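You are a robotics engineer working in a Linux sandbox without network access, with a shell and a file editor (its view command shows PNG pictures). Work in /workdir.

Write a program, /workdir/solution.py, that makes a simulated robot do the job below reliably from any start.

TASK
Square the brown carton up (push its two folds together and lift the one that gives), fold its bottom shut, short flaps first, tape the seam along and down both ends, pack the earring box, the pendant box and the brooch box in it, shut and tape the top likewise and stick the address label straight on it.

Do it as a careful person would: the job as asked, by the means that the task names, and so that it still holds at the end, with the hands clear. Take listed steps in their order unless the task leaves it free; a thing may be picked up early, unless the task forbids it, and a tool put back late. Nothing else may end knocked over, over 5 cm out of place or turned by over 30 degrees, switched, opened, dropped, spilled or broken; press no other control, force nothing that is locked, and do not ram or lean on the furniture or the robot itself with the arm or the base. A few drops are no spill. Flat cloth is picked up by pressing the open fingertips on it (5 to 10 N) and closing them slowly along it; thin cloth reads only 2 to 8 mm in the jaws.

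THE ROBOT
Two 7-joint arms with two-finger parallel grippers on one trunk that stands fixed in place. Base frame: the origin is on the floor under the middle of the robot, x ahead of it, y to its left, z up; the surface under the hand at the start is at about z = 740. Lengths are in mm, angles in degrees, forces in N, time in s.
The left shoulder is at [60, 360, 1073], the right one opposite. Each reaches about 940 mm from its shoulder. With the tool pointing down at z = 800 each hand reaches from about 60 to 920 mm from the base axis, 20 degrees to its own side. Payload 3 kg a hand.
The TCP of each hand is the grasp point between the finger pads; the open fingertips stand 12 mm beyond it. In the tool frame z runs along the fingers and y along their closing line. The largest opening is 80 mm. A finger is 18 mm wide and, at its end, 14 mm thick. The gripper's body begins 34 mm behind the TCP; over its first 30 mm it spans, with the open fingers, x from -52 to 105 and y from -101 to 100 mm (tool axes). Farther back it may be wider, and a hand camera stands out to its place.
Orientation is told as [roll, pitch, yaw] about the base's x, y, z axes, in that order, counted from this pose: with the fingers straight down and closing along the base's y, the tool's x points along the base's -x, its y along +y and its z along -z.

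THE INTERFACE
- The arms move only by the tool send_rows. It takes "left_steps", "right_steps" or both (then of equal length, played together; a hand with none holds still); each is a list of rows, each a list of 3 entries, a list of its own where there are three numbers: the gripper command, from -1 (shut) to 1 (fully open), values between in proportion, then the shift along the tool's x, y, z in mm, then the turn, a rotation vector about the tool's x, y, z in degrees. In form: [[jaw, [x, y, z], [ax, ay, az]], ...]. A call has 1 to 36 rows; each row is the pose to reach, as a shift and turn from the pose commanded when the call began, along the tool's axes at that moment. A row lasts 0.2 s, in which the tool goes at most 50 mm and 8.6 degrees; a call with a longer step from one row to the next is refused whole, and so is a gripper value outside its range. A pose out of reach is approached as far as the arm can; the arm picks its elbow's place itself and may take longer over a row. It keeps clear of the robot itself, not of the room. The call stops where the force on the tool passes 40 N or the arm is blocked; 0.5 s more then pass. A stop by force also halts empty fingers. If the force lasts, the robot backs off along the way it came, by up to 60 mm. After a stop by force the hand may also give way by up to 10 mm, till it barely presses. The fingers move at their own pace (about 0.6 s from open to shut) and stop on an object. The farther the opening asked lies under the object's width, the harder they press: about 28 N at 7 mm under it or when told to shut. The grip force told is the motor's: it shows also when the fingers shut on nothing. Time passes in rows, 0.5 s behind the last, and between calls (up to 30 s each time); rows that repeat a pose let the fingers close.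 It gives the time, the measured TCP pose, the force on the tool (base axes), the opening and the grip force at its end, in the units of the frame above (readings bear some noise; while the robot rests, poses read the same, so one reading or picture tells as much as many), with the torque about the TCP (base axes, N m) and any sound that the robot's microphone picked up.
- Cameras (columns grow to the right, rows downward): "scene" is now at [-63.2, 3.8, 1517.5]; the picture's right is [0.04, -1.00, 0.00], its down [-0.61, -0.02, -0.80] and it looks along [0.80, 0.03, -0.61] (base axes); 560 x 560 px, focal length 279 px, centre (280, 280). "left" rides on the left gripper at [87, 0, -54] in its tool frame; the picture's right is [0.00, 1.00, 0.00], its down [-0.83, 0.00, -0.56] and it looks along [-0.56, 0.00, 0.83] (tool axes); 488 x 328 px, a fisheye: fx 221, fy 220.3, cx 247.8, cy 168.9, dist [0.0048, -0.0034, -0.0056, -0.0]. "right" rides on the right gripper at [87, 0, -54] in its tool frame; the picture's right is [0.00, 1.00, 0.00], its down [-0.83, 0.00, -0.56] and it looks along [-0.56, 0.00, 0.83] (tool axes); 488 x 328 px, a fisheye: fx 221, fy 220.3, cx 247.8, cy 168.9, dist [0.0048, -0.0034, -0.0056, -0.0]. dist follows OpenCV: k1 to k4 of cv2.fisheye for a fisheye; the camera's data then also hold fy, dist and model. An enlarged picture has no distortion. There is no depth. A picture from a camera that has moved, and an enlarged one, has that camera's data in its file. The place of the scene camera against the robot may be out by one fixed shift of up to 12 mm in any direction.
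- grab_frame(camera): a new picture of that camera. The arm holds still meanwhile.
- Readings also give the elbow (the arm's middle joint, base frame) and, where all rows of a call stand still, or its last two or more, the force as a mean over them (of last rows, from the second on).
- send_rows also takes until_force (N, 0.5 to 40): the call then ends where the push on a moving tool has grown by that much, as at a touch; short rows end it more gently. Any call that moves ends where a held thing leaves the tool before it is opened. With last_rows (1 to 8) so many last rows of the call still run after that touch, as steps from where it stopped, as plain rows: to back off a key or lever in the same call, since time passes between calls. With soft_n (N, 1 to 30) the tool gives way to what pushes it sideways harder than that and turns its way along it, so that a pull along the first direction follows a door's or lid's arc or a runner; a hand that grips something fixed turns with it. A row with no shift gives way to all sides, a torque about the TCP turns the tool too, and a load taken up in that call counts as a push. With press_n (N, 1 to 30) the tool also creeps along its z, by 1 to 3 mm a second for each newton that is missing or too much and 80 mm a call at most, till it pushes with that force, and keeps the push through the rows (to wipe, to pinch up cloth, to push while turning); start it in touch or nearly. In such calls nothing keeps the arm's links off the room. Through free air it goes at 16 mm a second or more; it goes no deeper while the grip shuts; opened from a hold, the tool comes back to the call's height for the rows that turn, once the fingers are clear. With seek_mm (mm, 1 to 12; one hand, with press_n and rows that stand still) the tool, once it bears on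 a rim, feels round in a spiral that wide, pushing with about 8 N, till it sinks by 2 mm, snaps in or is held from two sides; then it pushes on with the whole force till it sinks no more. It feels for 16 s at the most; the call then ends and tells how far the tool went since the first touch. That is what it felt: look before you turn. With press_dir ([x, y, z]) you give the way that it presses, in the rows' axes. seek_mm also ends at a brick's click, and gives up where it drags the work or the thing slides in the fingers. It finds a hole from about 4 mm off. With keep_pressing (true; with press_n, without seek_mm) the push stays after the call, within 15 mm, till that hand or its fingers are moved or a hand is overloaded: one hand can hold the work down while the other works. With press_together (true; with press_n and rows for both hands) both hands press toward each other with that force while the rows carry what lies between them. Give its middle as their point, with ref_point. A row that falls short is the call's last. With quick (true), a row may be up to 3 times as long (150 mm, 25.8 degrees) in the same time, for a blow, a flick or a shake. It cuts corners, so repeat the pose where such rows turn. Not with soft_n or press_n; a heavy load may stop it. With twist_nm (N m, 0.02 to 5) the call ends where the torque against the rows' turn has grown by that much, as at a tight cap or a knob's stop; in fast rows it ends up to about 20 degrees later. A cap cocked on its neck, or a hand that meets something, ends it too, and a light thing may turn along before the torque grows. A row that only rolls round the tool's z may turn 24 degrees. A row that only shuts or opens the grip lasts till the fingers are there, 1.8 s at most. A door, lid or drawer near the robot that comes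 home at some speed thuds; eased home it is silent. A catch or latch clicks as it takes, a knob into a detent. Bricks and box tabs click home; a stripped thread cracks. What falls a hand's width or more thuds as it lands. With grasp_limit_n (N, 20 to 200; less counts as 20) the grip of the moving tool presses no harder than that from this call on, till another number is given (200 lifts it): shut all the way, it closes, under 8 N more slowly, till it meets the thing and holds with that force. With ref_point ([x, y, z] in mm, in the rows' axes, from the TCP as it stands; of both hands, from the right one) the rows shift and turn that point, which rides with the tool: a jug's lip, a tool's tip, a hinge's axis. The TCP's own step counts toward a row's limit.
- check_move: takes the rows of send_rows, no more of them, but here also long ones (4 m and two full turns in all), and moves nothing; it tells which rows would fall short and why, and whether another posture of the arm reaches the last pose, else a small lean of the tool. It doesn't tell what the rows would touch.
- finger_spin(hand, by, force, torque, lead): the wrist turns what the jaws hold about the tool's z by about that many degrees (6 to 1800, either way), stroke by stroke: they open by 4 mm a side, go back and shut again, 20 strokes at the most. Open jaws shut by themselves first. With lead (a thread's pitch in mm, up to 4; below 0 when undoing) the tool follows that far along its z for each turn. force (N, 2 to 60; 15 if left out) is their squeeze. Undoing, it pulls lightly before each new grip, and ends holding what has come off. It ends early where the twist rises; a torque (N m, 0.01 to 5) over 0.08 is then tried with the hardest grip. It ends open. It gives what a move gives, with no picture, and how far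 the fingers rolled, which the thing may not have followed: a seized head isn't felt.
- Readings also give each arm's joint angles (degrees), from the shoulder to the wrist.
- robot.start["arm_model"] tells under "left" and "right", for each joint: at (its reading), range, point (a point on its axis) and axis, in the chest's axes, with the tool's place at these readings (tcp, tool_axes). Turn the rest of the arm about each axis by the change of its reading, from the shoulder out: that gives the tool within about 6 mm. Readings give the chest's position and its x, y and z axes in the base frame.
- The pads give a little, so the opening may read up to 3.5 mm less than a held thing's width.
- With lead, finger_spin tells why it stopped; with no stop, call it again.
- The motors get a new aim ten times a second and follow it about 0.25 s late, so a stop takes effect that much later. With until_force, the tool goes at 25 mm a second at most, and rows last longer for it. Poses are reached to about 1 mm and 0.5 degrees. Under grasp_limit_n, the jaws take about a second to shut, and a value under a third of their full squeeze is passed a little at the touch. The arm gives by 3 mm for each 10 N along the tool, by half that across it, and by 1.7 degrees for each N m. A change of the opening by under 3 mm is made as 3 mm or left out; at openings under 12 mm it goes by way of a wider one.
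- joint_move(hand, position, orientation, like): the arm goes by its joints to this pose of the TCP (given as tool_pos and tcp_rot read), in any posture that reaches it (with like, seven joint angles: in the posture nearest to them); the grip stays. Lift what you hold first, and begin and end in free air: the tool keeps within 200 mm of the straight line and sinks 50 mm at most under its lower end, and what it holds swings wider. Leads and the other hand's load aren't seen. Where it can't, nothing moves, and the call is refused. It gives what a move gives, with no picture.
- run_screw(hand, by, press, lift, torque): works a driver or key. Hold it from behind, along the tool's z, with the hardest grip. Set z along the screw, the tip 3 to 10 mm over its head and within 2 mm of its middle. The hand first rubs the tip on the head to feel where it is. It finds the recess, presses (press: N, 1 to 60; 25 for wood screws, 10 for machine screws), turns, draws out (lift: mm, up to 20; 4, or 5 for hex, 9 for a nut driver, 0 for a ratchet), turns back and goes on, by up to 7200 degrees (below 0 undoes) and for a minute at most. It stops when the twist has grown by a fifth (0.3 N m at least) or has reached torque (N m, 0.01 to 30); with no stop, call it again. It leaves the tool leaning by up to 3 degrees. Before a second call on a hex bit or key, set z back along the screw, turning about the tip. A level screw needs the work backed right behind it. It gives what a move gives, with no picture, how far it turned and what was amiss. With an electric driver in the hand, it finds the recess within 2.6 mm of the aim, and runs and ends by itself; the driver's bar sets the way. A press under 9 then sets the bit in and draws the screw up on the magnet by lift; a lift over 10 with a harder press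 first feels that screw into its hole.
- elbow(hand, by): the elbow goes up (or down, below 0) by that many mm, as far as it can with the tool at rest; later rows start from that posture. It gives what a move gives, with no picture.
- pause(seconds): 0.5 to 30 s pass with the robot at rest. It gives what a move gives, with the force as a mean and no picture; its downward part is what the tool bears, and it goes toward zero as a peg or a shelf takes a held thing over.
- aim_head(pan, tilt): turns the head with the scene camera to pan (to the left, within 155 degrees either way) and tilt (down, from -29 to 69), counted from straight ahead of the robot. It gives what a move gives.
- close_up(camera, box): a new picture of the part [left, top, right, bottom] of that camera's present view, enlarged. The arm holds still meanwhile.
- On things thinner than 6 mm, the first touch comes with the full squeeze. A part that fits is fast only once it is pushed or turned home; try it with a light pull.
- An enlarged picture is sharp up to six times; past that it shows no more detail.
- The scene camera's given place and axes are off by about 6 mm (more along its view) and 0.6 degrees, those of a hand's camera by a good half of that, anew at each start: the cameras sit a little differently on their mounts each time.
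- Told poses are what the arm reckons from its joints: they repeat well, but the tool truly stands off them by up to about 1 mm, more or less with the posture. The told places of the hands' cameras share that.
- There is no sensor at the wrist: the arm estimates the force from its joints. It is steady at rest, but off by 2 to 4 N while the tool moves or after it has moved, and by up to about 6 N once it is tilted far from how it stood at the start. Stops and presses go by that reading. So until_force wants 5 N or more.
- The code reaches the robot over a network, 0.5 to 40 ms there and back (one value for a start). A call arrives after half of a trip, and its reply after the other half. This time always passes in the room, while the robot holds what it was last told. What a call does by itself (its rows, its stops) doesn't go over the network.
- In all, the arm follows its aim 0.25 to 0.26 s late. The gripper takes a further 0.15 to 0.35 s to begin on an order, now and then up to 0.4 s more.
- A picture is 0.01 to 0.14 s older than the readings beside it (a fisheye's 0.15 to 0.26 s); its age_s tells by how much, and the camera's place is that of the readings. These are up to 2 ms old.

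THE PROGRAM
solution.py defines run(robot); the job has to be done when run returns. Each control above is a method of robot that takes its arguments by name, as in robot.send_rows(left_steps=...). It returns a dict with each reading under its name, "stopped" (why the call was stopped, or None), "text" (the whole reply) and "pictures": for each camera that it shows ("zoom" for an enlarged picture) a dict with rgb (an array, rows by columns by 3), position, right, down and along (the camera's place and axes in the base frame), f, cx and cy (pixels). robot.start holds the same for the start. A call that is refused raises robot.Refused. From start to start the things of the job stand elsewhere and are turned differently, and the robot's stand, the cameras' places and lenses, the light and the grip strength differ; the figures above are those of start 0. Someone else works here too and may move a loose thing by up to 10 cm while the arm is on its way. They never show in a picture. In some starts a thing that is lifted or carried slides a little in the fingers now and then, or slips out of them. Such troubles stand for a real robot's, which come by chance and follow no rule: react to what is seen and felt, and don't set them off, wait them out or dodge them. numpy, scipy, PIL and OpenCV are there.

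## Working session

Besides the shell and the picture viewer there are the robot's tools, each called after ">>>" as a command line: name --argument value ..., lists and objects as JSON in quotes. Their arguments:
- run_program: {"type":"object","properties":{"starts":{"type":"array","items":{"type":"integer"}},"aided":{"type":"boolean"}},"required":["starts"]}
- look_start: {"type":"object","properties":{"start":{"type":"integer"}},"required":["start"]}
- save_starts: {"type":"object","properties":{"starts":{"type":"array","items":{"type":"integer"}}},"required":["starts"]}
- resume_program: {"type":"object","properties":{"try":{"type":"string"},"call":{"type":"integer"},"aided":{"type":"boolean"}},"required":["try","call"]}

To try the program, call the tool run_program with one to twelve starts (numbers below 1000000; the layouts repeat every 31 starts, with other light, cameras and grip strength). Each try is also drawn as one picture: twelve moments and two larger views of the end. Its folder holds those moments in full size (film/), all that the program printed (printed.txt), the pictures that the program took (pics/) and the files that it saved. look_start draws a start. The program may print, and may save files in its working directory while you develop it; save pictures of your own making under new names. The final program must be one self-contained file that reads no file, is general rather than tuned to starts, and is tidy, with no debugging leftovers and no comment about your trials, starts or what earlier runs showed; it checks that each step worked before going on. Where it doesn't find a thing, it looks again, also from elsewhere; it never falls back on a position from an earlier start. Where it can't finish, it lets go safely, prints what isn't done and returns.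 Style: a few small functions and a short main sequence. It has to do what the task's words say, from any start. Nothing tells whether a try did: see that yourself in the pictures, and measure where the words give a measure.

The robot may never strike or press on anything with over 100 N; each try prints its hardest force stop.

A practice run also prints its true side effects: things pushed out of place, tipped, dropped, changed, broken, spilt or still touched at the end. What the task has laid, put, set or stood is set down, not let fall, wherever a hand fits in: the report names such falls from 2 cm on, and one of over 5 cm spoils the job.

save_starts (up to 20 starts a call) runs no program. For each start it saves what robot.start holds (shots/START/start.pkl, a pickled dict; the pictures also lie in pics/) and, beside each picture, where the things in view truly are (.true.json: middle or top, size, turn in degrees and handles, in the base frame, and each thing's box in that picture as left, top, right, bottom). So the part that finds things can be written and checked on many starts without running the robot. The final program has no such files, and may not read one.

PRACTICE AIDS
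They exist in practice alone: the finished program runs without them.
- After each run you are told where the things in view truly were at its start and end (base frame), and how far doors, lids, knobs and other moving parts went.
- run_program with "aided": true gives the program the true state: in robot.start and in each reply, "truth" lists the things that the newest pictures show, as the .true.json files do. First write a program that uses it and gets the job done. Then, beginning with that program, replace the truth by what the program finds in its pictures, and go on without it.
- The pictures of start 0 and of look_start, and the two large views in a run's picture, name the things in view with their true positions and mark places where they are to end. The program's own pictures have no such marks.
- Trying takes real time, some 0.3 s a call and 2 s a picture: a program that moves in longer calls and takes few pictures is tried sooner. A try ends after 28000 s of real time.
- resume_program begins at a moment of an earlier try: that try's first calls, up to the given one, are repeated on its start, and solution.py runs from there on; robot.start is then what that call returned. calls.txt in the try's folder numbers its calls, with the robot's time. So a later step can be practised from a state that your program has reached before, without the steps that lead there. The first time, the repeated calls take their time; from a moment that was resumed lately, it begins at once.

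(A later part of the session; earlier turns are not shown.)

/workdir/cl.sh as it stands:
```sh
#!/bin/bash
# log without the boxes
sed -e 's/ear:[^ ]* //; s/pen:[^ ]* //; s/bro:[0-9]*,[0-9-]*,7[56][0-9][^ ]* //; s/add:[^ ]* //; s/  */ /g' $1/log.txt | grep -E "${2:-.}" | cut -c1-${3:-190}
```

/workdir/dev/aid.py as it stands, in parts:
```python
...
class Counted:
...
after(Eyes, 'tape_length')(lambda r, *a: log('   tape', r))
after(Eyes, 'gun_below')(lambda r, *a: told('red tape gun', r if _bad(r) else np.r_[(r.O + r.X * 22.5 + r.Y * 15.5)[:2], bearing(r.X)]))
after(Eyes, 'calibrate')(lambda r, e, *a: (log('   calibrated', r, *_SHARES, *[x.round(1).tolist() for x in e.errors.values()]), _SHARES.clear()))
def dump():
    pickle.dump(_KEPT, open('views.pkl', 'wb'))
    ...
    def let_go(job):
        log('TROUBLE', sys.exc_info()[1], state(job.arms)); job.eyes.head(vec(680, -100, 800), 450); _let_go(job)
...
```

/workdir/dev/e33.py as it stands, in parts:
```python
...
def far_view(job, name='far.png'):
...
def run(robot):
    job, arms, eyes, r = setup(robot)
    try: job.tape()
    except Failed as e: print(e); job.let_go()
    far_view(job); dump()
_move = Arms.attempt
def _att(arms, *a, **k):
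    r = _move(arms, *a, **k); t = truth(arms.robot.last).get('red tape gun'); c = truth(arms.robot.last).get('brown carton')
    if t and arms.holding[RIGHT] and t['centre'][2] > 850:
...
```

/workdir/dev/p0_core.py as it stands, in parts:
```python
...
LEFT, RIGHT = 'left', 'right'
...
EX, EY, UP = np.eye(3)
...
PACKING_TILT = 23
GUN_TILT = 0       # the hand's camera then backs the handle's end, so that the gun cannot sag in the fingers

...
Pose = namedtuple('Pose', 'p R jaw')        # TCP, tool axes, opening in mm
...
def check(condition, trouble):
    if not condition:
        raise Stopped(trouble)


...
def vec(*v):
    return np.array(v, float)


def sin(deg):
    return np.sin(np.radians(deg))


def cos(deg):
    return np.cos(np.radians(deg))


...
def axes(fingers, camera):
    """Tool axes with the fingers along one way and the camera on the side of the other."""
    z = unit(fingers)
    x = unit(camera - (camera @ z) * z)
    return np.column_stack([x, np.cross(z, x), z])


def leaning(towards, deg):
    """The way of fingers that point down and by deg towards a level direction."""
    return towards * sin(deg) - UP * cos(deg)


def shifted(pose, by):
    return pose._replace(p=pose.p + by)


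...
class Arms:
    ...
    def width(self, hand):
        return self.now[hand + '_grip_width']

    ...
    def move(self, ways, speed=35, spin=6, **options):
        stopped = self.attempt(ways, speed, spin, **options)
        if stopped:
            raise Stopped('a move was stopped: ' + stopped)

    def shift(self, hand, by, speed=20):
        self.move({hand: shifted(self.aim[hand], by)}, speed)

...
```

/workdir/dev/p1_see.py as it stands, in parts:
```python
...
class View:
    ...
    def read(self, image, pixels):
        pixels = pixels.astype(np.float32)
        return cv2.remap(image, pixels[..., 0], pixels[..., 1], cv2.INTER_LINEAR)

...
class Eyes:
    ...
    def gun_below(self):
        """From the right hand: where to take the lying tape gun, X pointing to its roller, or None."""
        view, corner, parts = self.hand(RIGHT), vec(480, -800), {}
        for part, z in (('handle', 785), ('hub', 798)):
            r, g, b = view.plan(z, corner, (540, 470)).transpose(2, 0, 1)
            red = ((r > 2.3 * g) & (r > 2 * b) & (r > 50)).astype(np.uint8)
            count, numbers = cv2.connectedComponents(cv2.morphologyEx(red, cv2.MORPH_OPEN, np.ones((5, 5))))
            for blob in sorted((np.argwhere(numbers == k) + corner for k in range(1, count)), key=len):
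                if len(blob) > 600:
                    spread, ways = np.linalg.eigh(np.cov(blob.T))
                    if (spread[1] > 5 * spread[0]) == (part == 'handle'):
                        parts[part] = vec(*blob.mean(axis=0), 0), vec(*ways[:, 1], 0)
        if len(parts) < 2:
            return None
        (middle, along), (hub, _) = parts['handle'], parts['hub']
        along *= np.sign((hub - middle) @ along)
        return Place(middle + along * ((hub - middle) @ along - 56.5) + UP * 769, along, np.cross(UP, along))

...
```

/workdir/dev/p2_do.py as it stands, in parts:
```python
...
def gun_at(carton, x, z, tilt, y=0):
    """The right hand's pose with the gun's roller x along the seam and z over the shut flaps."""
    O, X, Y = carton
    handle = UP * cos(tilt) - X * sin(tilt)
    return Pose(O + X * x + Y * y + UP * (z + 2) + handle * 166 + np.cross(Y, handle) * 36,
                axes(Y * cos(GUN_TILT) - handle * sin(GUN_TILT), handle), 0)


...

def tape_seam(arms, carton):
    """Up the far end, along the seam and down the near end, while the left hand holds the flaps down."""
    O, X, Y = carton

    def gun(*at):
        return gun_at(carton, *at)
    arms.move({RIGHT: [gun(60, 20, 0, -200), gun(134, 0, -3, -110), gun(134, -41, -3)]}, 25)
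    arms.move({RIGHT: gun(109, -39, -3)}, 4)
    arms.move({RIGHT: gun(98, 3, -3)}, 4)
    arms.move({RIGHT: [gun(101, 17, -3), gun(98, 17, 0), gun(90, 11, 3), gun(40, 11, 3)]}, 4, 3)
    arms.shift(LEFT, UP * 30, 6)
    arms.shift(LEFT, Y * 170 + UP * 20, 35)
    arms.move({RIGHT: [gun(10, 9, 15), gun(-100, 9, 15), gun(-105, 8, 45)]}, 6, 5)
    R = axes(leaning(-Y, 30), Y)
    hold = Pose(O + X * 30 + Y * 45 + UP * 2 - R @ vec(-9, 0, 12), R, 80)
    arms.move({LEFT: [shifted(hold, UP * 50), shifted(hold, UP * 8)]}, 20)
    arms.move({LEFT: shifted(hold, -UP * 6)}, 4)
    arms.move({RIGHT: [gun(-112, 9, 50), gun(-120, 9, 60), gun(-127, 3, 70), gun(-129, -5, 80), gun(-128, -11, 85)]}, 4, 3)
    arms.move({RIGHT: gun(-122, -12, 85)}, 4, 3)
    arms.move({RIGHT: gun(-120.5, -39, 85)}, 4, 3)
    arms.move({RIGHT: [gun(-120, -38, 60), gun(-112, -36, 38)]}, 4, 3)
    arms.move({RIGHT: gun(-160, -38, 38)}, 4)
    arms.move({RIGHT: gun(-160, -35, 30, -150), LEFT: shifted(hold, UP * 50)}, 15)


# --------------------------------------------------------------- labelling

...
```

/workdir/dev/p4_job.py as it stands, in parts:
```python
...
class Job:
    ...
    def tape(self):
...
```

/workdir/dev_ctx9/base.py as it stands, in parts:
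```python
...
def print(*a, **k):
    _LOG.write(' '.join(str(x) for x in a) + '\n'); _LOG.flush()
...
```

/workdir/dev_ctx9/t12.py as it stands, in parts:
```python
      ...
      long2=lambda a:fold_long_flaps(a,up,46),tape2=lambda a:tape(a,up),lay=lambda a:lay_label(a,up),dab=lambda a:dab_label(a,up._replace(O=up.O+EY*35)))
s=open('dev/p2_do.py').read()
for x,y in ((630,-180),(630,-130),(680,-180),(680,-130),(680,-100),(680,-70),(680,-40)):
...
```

```bash
cd /workdir && sed -i 's/^GUN_TILT = 0 /GUN_TILT = 17 /' dev/p0_core.py; sed -i 's/@ along - 56.5)/@ along - 60)/' dev/p1_see.py; sed -i 's/handle \* 166/handle * 169/' dev/p2_do.py; sed -i 's/r.X \* 22.5/r.X * 26/' dev/aid.py; python3 - <<'E'
s=open('dev/p2_do.py').read()
a=s.index("    arms.move({RIGHT: [gun(60, 20, 0, -200)"); b=s.index("# --------------------------------------------------------------- labelling")
s=s[:a]+'''    arms.move({RIGHT: [gun(60, 20, 0, -200), gun(134, 0, -1, -110), gun(134, -41, -1)]}, 25)
    arms.move({RIGHT: gun(113, -40, -1)}, 4)
    arms.move({RIGHT: gun(104, 2, -1)}, 4)
    arms.move({RIGHT: [gun(107, 22, -1), gun(102, 22, 1), gun(98, 14, 3), gun(90, 11, 3), gun(40, 11, 3)]}, 4, 3)
    check(arms.width(RIGHT) < 25, 'the roller is caught at the far edge')
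    arms.shift(LEFT, UP * 30, 6)
    arms.shift(LEFT, Y * 170 + UP * 20, 35)
    arms.move({RIGHT: [gun(10, 10, 12), gun(-100, 10, 12), gun(-105, 9, 35)]}, 6, 5)
    R = axes(leaning(-Y, 30), Y)
    hold = Pose(O + X * 30 + Y * 45 + UP * 2 - R @ vec(-9, 0, 12), R, 80)
    arms.move({LEFT: [shifted(hold, UP * 50), shifted(hold, UP * 8)]}, 20)
    arms.move({LEFT: shifted(hold, -UP * 6)}, 4)
    arms.move({RIGHT: [gun(-112, 10, 45), gun(-120, 9, 55), gun(-127, 3, 62), gun(-129, -5, 66), gun(-127, -11, 72)]}, 4, 3)
    arms.move({RIGHT: gun(-121, -11, 74)}, 4, 3)
    arms.move({RIGHT: gun(-118, -35, 74)}, 4, 3)
    arms.move({RIGHT: [gun(-118, -35, 60), gun(-112, -35, 38)]}, 4, 3)
    arms.move({RIGHT: gun(-150, -37, 38)}, 4)
    arms.move({RIGHT: gun(-150, 0, 15, -150), LEFT: shifted(hold, UP * 50)}, 15)


'''+s[b:]
s=s.replace("axes(Y * cos(GUN_TILT) - handle * sin(GUN_TILT), handle)","axes(Y * cos(GUN_TILT - 1) - handle * sin(GUN_TILT - 1), handle)")
open('dev/p2_do.py','w').write(s)
s=open('dev/e33.py').read()
s=s.replace("    far_view(job); dump()","    far_view(job)\n    try: job.tape()\n    except Failed as e: print(e); job.let_go()\n    far_view(job, 'far2.png'); dump()")
open('dev/e33.py','w').write(s)
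E
./mp.sh e33.py
```

```text
(no output)
```

>>> resume_program --try "061_start107" --call 232 --aided true

```text
start 107: the program ran to its end; ended at 718 s after 96 calls; force stops 0; side effects: none; picture: runs/071_start107/film.png
truly, at the start (base frame, mm): brown carton middle [683.0, -167.0, 742.0], turned -65.0 degrees; earring box middle [678.0, 63.0, 755.0], turned 5.0 degrees; brown carton inside top [642.0, -186.0, 818.0], turned -65.0 degrees; pendant box middle [831.0, 13.0, 754.0], turned -101.0 degrees; brooch box middle [623.0, 157.0, 756.0], turned -129.0 degrees; address label middle [827.0, 145.0, 815.0], turned -107.0 degrees; brown carton back bottom flap middle [667.0, -341.0, 751.0], turned to 0.0 degrees (shut 90.0, open 0.0); brown carton front bottom flap middle [602.0, -205.0, 742.0], turned to 0.0 degrees (shut 90.0, open 0.0); brown carton left bottom flap middle [591.0, -172.0, 748.0], turned to 0.0 degrees (shut 90.0, open 0.0); brown carton back wall middle [747.0, -303.0, 751.0], turned to 178.0 degrees (shut 90.0, open 0.0); label feeder middle [851.0, 138.0, 777.0], turned -107.0 degrees; brown carton left wall middle [668.0, -136.0, 748.0], turned to 2.0 degrees (shut 90.0, open 0.0); brown carton back top flap middle [827.0, -265.0, 751.0], turned to 0.0 degrees (shut 90.0, open 0.0); brown carton front top flap middle [763.0, -129.0, 742.0], turned to 0.0 degrees (shut 90.0, open 0.0); brown carton left top flap middle [744.0, -99.0, 748.0], turned to 0.0 degrees (shut 90.0, open 0.0)
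truly, at the end (base frame, mm): brown carton middle [641.0, -99.0, 866.0], turned 175.0 degrees; earring box middle [584.0, 261.0, 755.0], turned 0.0 degrees; brown carton inside top [634.0, -175.0, 911.0], turned 175.0 degrees; pendant box middle [662.0, 261.0, 754.0], turned 90.0 degrees; brooch box middle [623.0, 157.0, 756.0], turned -129.0 degrees; address label middle [827.0, 145.0, 815.0], turned -107.0 degrees; brown carton back wall middle [622.0, -251.0, 866.0], turned to 92.6 degrees (shut 90.0, open 0.0); brown carton back bottom flap middle [625.0, -213.0, 917.0], turned to 90.2 degrees (shut 90.0, open 0.0); brown carton right bottom flap middle [558.0, -171.0, 913.0], turned to 90.0 degrees (shut 90.0, open 0.0); brown carton right wall middle [520.0, -166.0, 866.0], turned to 87.4 degrees (shut 90.0, open 0.0); brown carton back top flap middle [622.0, -251.0, 778.0], turned to 0.8 degrees (shut 90.0, open 0.0); brown carton front bottom flap middle [637.0, -137.0, 917.0], turned to 90.3 degrees (shut 90.0, open 0.0); brown carton right top flap middle [520.0, -166.0, 782.0], turned to -0.0 degrees (shut 90.0, open 0.0); brown carton left wall middle [743.0, -184.0, 866.0], turned to 87.4 degrees (shut 90.0, open 0.0)
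truly, parts that move: brown carton back bottom flap turns from 90 (shut) to 0 (open) degrees: 0 at the start, 0 to 90.3 on the way, 90.2 at the end; brown carton front bottom flap turns from 90 (shut) to 0 (open) degrees: 0 at the start, 0 to 90.4 on the way, 90.3 at the end; brown carton left bottom flap turns from 90 (shut) to 0 (open) degrees: 0 at the start, 0 to 90 on the way, 90 at the end; brown carton back wall turns from 90 (shut) to 0 (open) degrees: 178 at the start, 92.6 to 178 on the way, 92.6 at the end; brown carton left wall turns from 90 (shut) to 0 (open) degrees: 2 at the start, 2 to 87.4 on the way, 87.4 at the end; brown carton back top flap turns from 90 (shut) to 0 (open) degrees: 0 at the start, -0.6 to 2.1 on the way, 0.8 at the end; brown carton front top flap turns from 90 (shut) to 0 (open) degrees: 0 at the start, -0.6 to 0.9 on the way, 0.7 at the end; brown carton left top flap turns from 90 (shut) to 0 (open) degrees: 0 at the start, 0 to 0 on the way, 0 at the end
```

```bash
cd /workdir && ./cl.sh runs/071_start107 "tape_seam|tape roller|tape [0-9]|TROUB|standing" 170 | sed -e 's/Lw=87//; s/bro:[^ ]* //; s/ d \[.*//; s/red:[^ ]*\// /; s/tape_seam//; s/lF\[[^]]*\]w[0-9]*//' | awk '/tape roller/{printf " | %s\n", substr($0,14); next}{printf "%s", $0}' | grep -v "y -42"; python3 -c "
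import cv2,numpy as np
cv2.imwrite('m.png',np.vstack([cv2.imread('runs/071_start107/'+f) for f in ('far.png','far2.png')]))"
```

```text
#15 :6  rF[-4 1 -4]w22g20 Bt=1   92  | 132 -44 tilt -0 y 0 M -0.01 w 22.1
#16 :7  rF[1 0 -7]w22g20 Bt=1   91 HEARD rip  | 121 -43 tilt 2 y -0 M -0.87 w 22.4
#17 :8  rF[2 0 -6]w23g20 Bt=1  88 HEARD rip, rip  | 122 -3 tilt 6 y -1 M -0.82 w 23.4
#18 :9  rF[-2 -1 7]w22g20 Bt=1  89 HEARD rip, rip  | 39 13 tilt 3 y -2 M -0.04 w 22.1
#19 :11  rF[0 0 7]w22g20  89  | 37 14 tilt 3 y -2 M 0.02 w 22.1
#20 :12  rF[-3 0 8]w22g20   89  | 37 14 tilt 3 y -2 M 0.10 w 22.1
#22 :13  rF[-3 0 0]w22g20   89 HEARD rip, rip, rip, rip, rip  | -101 12 tilt 38 y -4 M -0.46 w 22.4
#23 :16  rF[-3 1 1]w22g20   89  | -100 14 tilt 38 y -4 M -0.44 w 22.4
#24 :17  rF[-4 1 1]w22g20   89  | -103 12 tilt 37 y -4 M -0.42 w 22.4
#26 :18  rF[-8 2 -5]w22g20   90  | -133 -13 tilt 72 y -4 M 0.31 w 22.1
#27 :19  rF[-9 -1 -6]w23g20   90 HEARD rip  | -133 -22 tilt 70 y -4 M 0.36 w 22.9
#28 :20  rF[-8 1 -6]w23g20   90 HEARD rip  | -132 -48 tilt 69 y -4 M 0.40 w 23.4
#29 :21  rF[-6 1 -7]w24g20   89 HEARD snap  | -138 -45 tilt 30 y -4 M 0.29 w 24.2
#30 :22  rF[-2 2 -7]w24g20   89  | -173 -46 tilt 31 y -5 M 0.11 w 24.2
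#31 :23  rF[-3 2 -6]w22g20   89  | -152 -4 tilt 15 y -154 M 0.02 w 22.1
#62 :6  rF[-2 -1 -6]w22g20 Bt=2   92  | 133 -42 tilt -0 y -1 M -0.19 w 22.1
#63 :7  rF[3 0 -6]w22g20 Bt=2   91 HEARD rip  | 119 -42 tilt 2 y -1 M -0.88 w 22.4
#64 :8  rF[2 0 -7]w23g20 Bt=2  88 HEARD rip, rip  | 121 -2 tilt 6 y -2 M -0.87 w 23.4
#65 :9  rF[0 2 6]w22g20 Bt=2  89 HEARD rip, rip  | 38 13 tilt 3 y -3 M -0.10 w 22.1
#66 :11  rF[0 2 6]w22g20  89  | 37 13 tilt 3 y -2 M -0.04 w 22.1
#67 :12  rF[-3 1 6]w22g20   89  | 36 14 tilt 3 y -2 M 0.09 w 22.1
#69 :13  rF[-2 -1 1]w22g20   90 HEARD rip, rip, rip, rip, rip  | -102 12 tilt 38 y -4 M -0.48 w 22.4
#70 :16  rF[-3 -1 0]w22g20   89  | -102 12 tilt 38 y -4 M -0.50 w 22.4
#71 :17  rF[-2 -1 -1]w22g20   89  | -102 12 tilt 38 y -4 M -0.54 w 22.4
#73 :18  rF[-4 2 -6]w22g20   90  | -134 -12 tilt 72 y -3 M 0.08 w 22.1
#74 :19  rF[-9 1 -7]w23g19   90 HEARD rip  | -133 -20 tilt 71 y -4 M 0.50 w 22.6
#75 :20  rF[-9 2 -6]w23g20   90 HEARD rip  | -132 -46 tilt 70 y -4 M 0.50 w 22.9
#76 :21  rF[-7 2 -5]w24g20   89 HEARD snap  | -138 -45 tilt 31 y -4 M 0.06 w 23.9
#77 :22  rF[-2 1 -7]w24g20   89  | -174 -46 tilt 31 y -5 M -0.11 w 23.9
#78 :23  rF[-4 2 -6]w22g21   88  | -152 -3 tilt 15 y -154 M -0.13 w 22.1
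 tape 62 see #89 s standing [ 631 -175 -4] 0.82,0.82,0.76 err [-3.8 0.1 0.6]
```

View /workdir/m.png

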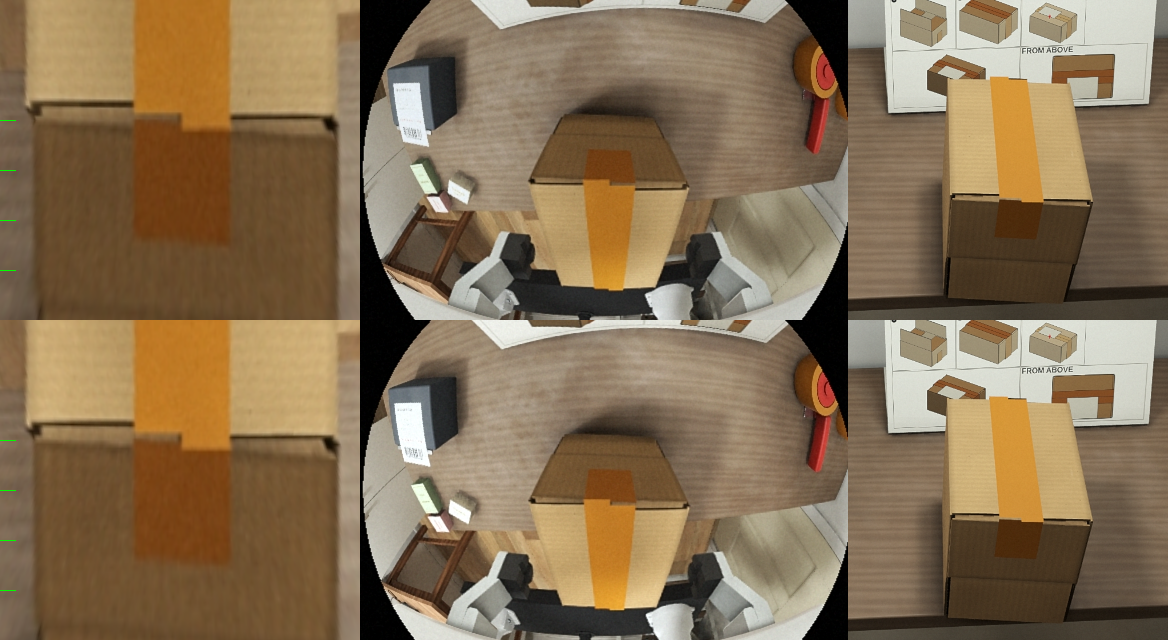

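```bash
cd /workdir && ls && wc -l dev/p*.py && cat mp.sh final.sh
```

```text
all.png
brief.py
cl.sh
dev
dev_ctx5
dev_ctx6
dev_ctx9
final.sh
jumps.py
last.sh
log.txt
m.png
m1.png
mk.sh
mont.py
mp.sh
pics
prof.py
runs
shots
solution.py
start0
summ.py
t5_1.txt
t5_2.txt
t5_3.txt
z.sh
  231 dev/p0_core.py
  447 dev/p1_see.py
  323 dev/p2_do.py
  225 dev/p3_box.py
  213 dev/p4_job.py
 1439 total
#!/bin/bash
cd /workdir/dev; cat p0_core.py p1_see.py p2_do.py p3_box.py p4_job.py aid.py "$@" > /workdir/solution.py; python3 -c "exec(open('/workdir/solution.py').read())"
#!/bin/bash
cd /workdir/dev; cat p0_core.py p1_see.py p2_do.py p3_box.py p4_job.py > /workdir/solution.py; python3 -c "exec(open('/workdir/solution.py').read())"
```

```bash
cd /workdir && cat dev/p0_core.py
```

```text
import re
from collections import namedtuple
from contextlib import suppress
from functools import partial
from itertools import islice, permutations, product

import cv2
import numpy as np
from scipy.optimize import least_squares
from scipy.spatial.transform import Rotation

LEFT, RIGHT = 'left', 'right'
SIDE = {LEFT: 1, RIGHT: -1}
EX, EY, UP = np.eye(3)
DOWN = np.diag([-1., 1., -1.])      # tool axes at roll, pitch, yaw = 0
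EASY_JOINTS = [0, 0, 0, 130, 0, 50, 0]
TABLE = 740.

# The carton, by its inner faces, on which its creases lie.
CARD, HALF_LENGTH, HALF_WIDTH, HALF_HEIGHT, FLAP, SLOT = 3.5, 110., 75., 50.7, 76.4, 2.75
RIM_BOTTOM_UP, RIM_UPRIGHT = 917., 843.3    # height of the upper long creases
LABEL, FEEDER_TOP = (114, 76, .4), 815.
PACKING_TILT = 23
GUN_TILT = 17       # the hand's camera then backs the handle's end, so that the gun cannot sag in the fingers

Box = namedtuple('Box', 'size tint')        # the tint is counted from the table's
BOXES = {'earring box': Box((52, 52, 30), (-.01, -.2)),
         'pendant box': Box((85, 52, 28), (-.29, -.02)),
         'brooch box': Box((56, 45, 32), (-.17, -.13))}

Pose = namedtuple('Pose', 'p R jaw')        # TCP, tool axes, opening in mm
Place = namedtuple('Place', 'O X Y')        # a point and two level axes
Table = namedtuple('Table', 'front left')   # the x and the y of two edges
Grip = namedtuple('Grip', 'hand quarter tilt depth')     # a way to hold a box
Move = namedtuple('Move', 'act name grip to')            # of a box
Match = namedtuple('Match', 'samples pixels normals weight met lit')


class Failed(Exception):
    """A step did not work and could not be made good."""


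class Stopped(Failed):
    """A move or a grip went wrong; the step may be tried again."""


def check(condition, trouble):
    if not condition:
        raise Stopped(trouble)


# ---------------------------------------------------------------- geometry

def vec(*v):
    return np.array(v, float)


def sin(deg):
    return np.sin(np.radians(deg))


def cos(deg):
    return np.cos(np.radians(deg))


def unit(v):
    return np.asarray(v, float) / np.linalg.norm(v)


def heading(deg):
    return vec(cos(deg), sin(deg), 0)


def bearing(v):
    return np.degrees(np.arctan2(v[1], v[0]))


def wrap(deg, period=360):
    return (deg + period / 2) % period - period / 2


def turn(axis, deg):
    return Rotation.from_rotvec(unit(axis) * deg, degrees=True).as_matrix()


def place(x, y, yaw, z=TABLE):
    return Place(vec(x, y, z), heading(yaw), heading(yaw + 90))


def axes(fingers, camera):
    """Tool axes with the fingers along one way and the camera on the side of the other."""
    z = unit(fingers)
    x = unit(camera - (camera @ z) * z)
    return np.column_stack([x, np.cross(z, x), z])


def leaning(towards, deg):
    """The way of fingers that point down and by deg towards a level direction."""
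    return towards * sin(deg) - UP * cos(deg)


def shifted(pose, by):
    return pose._replace(p=pose.p + by)


def swing_and_twist(hand, R):
    """Lean of the tool and bearing of its camera, counted the way round that the wrist can go."""
    axis = np.cross(-UP, R[:, 2])
    swing = axis / (np.linalg.norm(axis) + 1e-9) * np.degrees(np.arccos(np.clip(-R[2, 2], -1, 1)))
    twist = bearing(Rotation.from_rotvec(-swing, degrees=True).apply(R[:, 0]))
    return np.r_[swing, SIDE[hand] * ((SIDE[hand] * twist + 60) % 360 - 60)]


def between(hand, a, b, k):
    s = swing_and_twist(hand, a.R) * (1 - k) + swing_and_twist(hand, b.R) * k
    R = Rotation.from_rotvec(s[:3], degrees=True).as_matrix() @ axes(-UP, heading(s[3]))
    return Pose(a.p + (b.p - a.p) * k, R, a.jaw + (b.jaw - a.jaw) * k)


# -------------------------------------------------------------------- arms

class Arms:
    """Moves the hands through poses given in the base frame."""

    def __init__(self, robot):
        self.robot = robot
        self.now = dict(robot.start)
        self.aim = {hand: self.measured(hand, self.width(hand)) for hand in SIDE}
        self.holding = dict.fromkeys(SIDE, False)
        self.source = {}        # where a hand took the thing that it carries
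        self.asked = {}

    def measured(self, hand, jaw):
        R = Rotation.from_euler('xyz', self.now[hand + '_tcp_rot'], degrees=True).as_matrix() @ DOWN
        return Pose(vec(*self.now[hand + '_tool_pos']), R, jaw)

    def width(self, hand):
        return self.now[hand + '_grip_width']

    def force(self, hand):
        return vec(*self.now[hand + '_contact_force'])

    def rows(self, hand, poses):
        p0, R0, _ = self.aim[hand]
        return [[float(np.clip(jaw / 40 - 1, -1, 1)), (R0.T @ (p - p0)).tolist(),
                 Rotation.from_matrix(R0.T @ R).as_rotvec(degrees=True).tolist()] for p, R, jaw in poses]

    def sample(self, ways, speed, spin):
        """Cuts the hands' ways into rows that pass their waypoints together."""
        last, paths = dict(self.aim), {hand: [] for hand in ways}
        for i in range(max(map(len, ways.values()))):
            goal = {hand: way[min(i, len(way) - 1)] for hand, way in ways.items()}
            need = max(max(np.linalg.norm(goal[h].p - last[h].p) / speed,
                           np.linalg.norm(swing_and_twist(h, goal[h].R) - swing_and_twist(h, last[h].R)) / spin,
                           abs(goal[h].jaw - last[h].jaw) / 25) for h in ways)
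            n = max(1, int(np.ceil(need - 1e-6)))
            for hand in ways:
                paths[hand] += [between(hand, last[hand], goal[hand], k / n) for k in range(1, n + 1)]
            last = goal
        return paths

    def send(self, paths, **options):
        """Makes one call; returns why it fell short, or None."""
        try:
            reply = self.robot.send_rows(**{h + '_steps': self.rows(h, path) for h, path in paths.items()}, **options)
        except self.robot.Refused as refusal:
            reply = {**self.robot.pause(seconds=.5), 'stopped': str(refusal)}
        self.now.update(reply)
        return reply['stopped'] or next((line for line in reply['text'].split('\n') if 'out of reach' in line), None)

    def attempt(self, ways, speed=35, spin=6, **options):
        """Takes each hand through its poses (mm and degrees a row); returns why it stopped, or None."""
        ways = {hand: [way] if isinstance(way, Pose) else list(way) for hand, way in ways.items()}
        paths = self.sample(ways, speed, spin)
        while any(paths.values()):
            part = {hand: path[:36] for hand, path in paths.items()}
            stopped = self.send(part, **options)
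            for hand, path in part.items():
                self.aim[hand] = self.measured(hand, path[-1].jaw) if stopped else path[-1]
            done = 36
            if stopped:
                # Card that slides out from between parted fingers was never held: go on.
                parted = re.search(r'row (\d+) \((left|right) hand\): the held thing left', stopped)
                if not parted or self.holding[parted[2]]:
                    return stopped
                done = int(parted[1]) - 1
            paths = {hand: path[done:] for hand, path in paths.items()}
        return None

    def move(self, ways, speed=35, spin=6, **options):
        stopped = self.attempt(ways, speed, spin, **options)
        if stopped:
            raise Stopped('a move was stopped: ' + stopped)

    def shift(self, hand, by, speed=20):
        self.move({hand: shifted(self.aim[hand], by)}, speed)

    def grip(self, hand, jaw):
        """Sets the opening and returns what it reads then."""
        self.aim[hand] = self.aim[hand]._replace(jaw=jaw)
        self.holding[hand] = False
        self.source.pop(hand, None)
        self.attempt({hand: [self.aim[hand]] * 4})
        self.holding[hand] = self.now[hand + '_gripper_force'] > 3
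        return self.width(hand)

    def route(self, hand, goal, height):
        """Up to a height, across, and down to the goal."""
        return [shifted(pose, UP * max(0, height - pose.p[2])) for pose in (self.aim[hand], goal)] + [goal]

    def travel(self, goals, height):
        self.move({hand: self.route(hand, goal, height) for hand, goal in goals.items()})

    def reaches(self, hand, way):
        """Whether the parked hand can go this way."""
        key = hand, np.round([np.vstack([pose.p, pose.R * 100]) for pose in way]).tobytes()
        if key not in self.asked:
            path = self.sample({hand: way}, 70, 16)[hand]
            rows = self.rows(hand, path[::-int(np.ceil(len(path) / 36))][::-1])
            self.asked[key] = 'every row is in reach' in self.robot.check_move(**{hand + '_steps': rows})['text']
        return self.asked[key]

    def park(self, *hands):
        """Clear of the work and of the head's view of it, with the elbows up."""
        goals = {hand: Pose(vec(480, SIDE[hand] * 500, 1040), DOWN, 80) for hand in hands or SIDE}
        self.travel(goals, 1000)
        for hand, goal in goals.items():
            twisted = np.abs(np.subtract(self.now[hand + '_joint angles'], EASY_JOINTS)).max() > 45
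            if twisted or np.linalg.norm(self.measured(hand, 80).p - goal.p) > 2.5:
                self.now.update(self.robot.joint_move(hand=hand, position=goal.p.tolist(),
                                                      orientation=[0, 0, 0], like=EASY_JOINTS))
```

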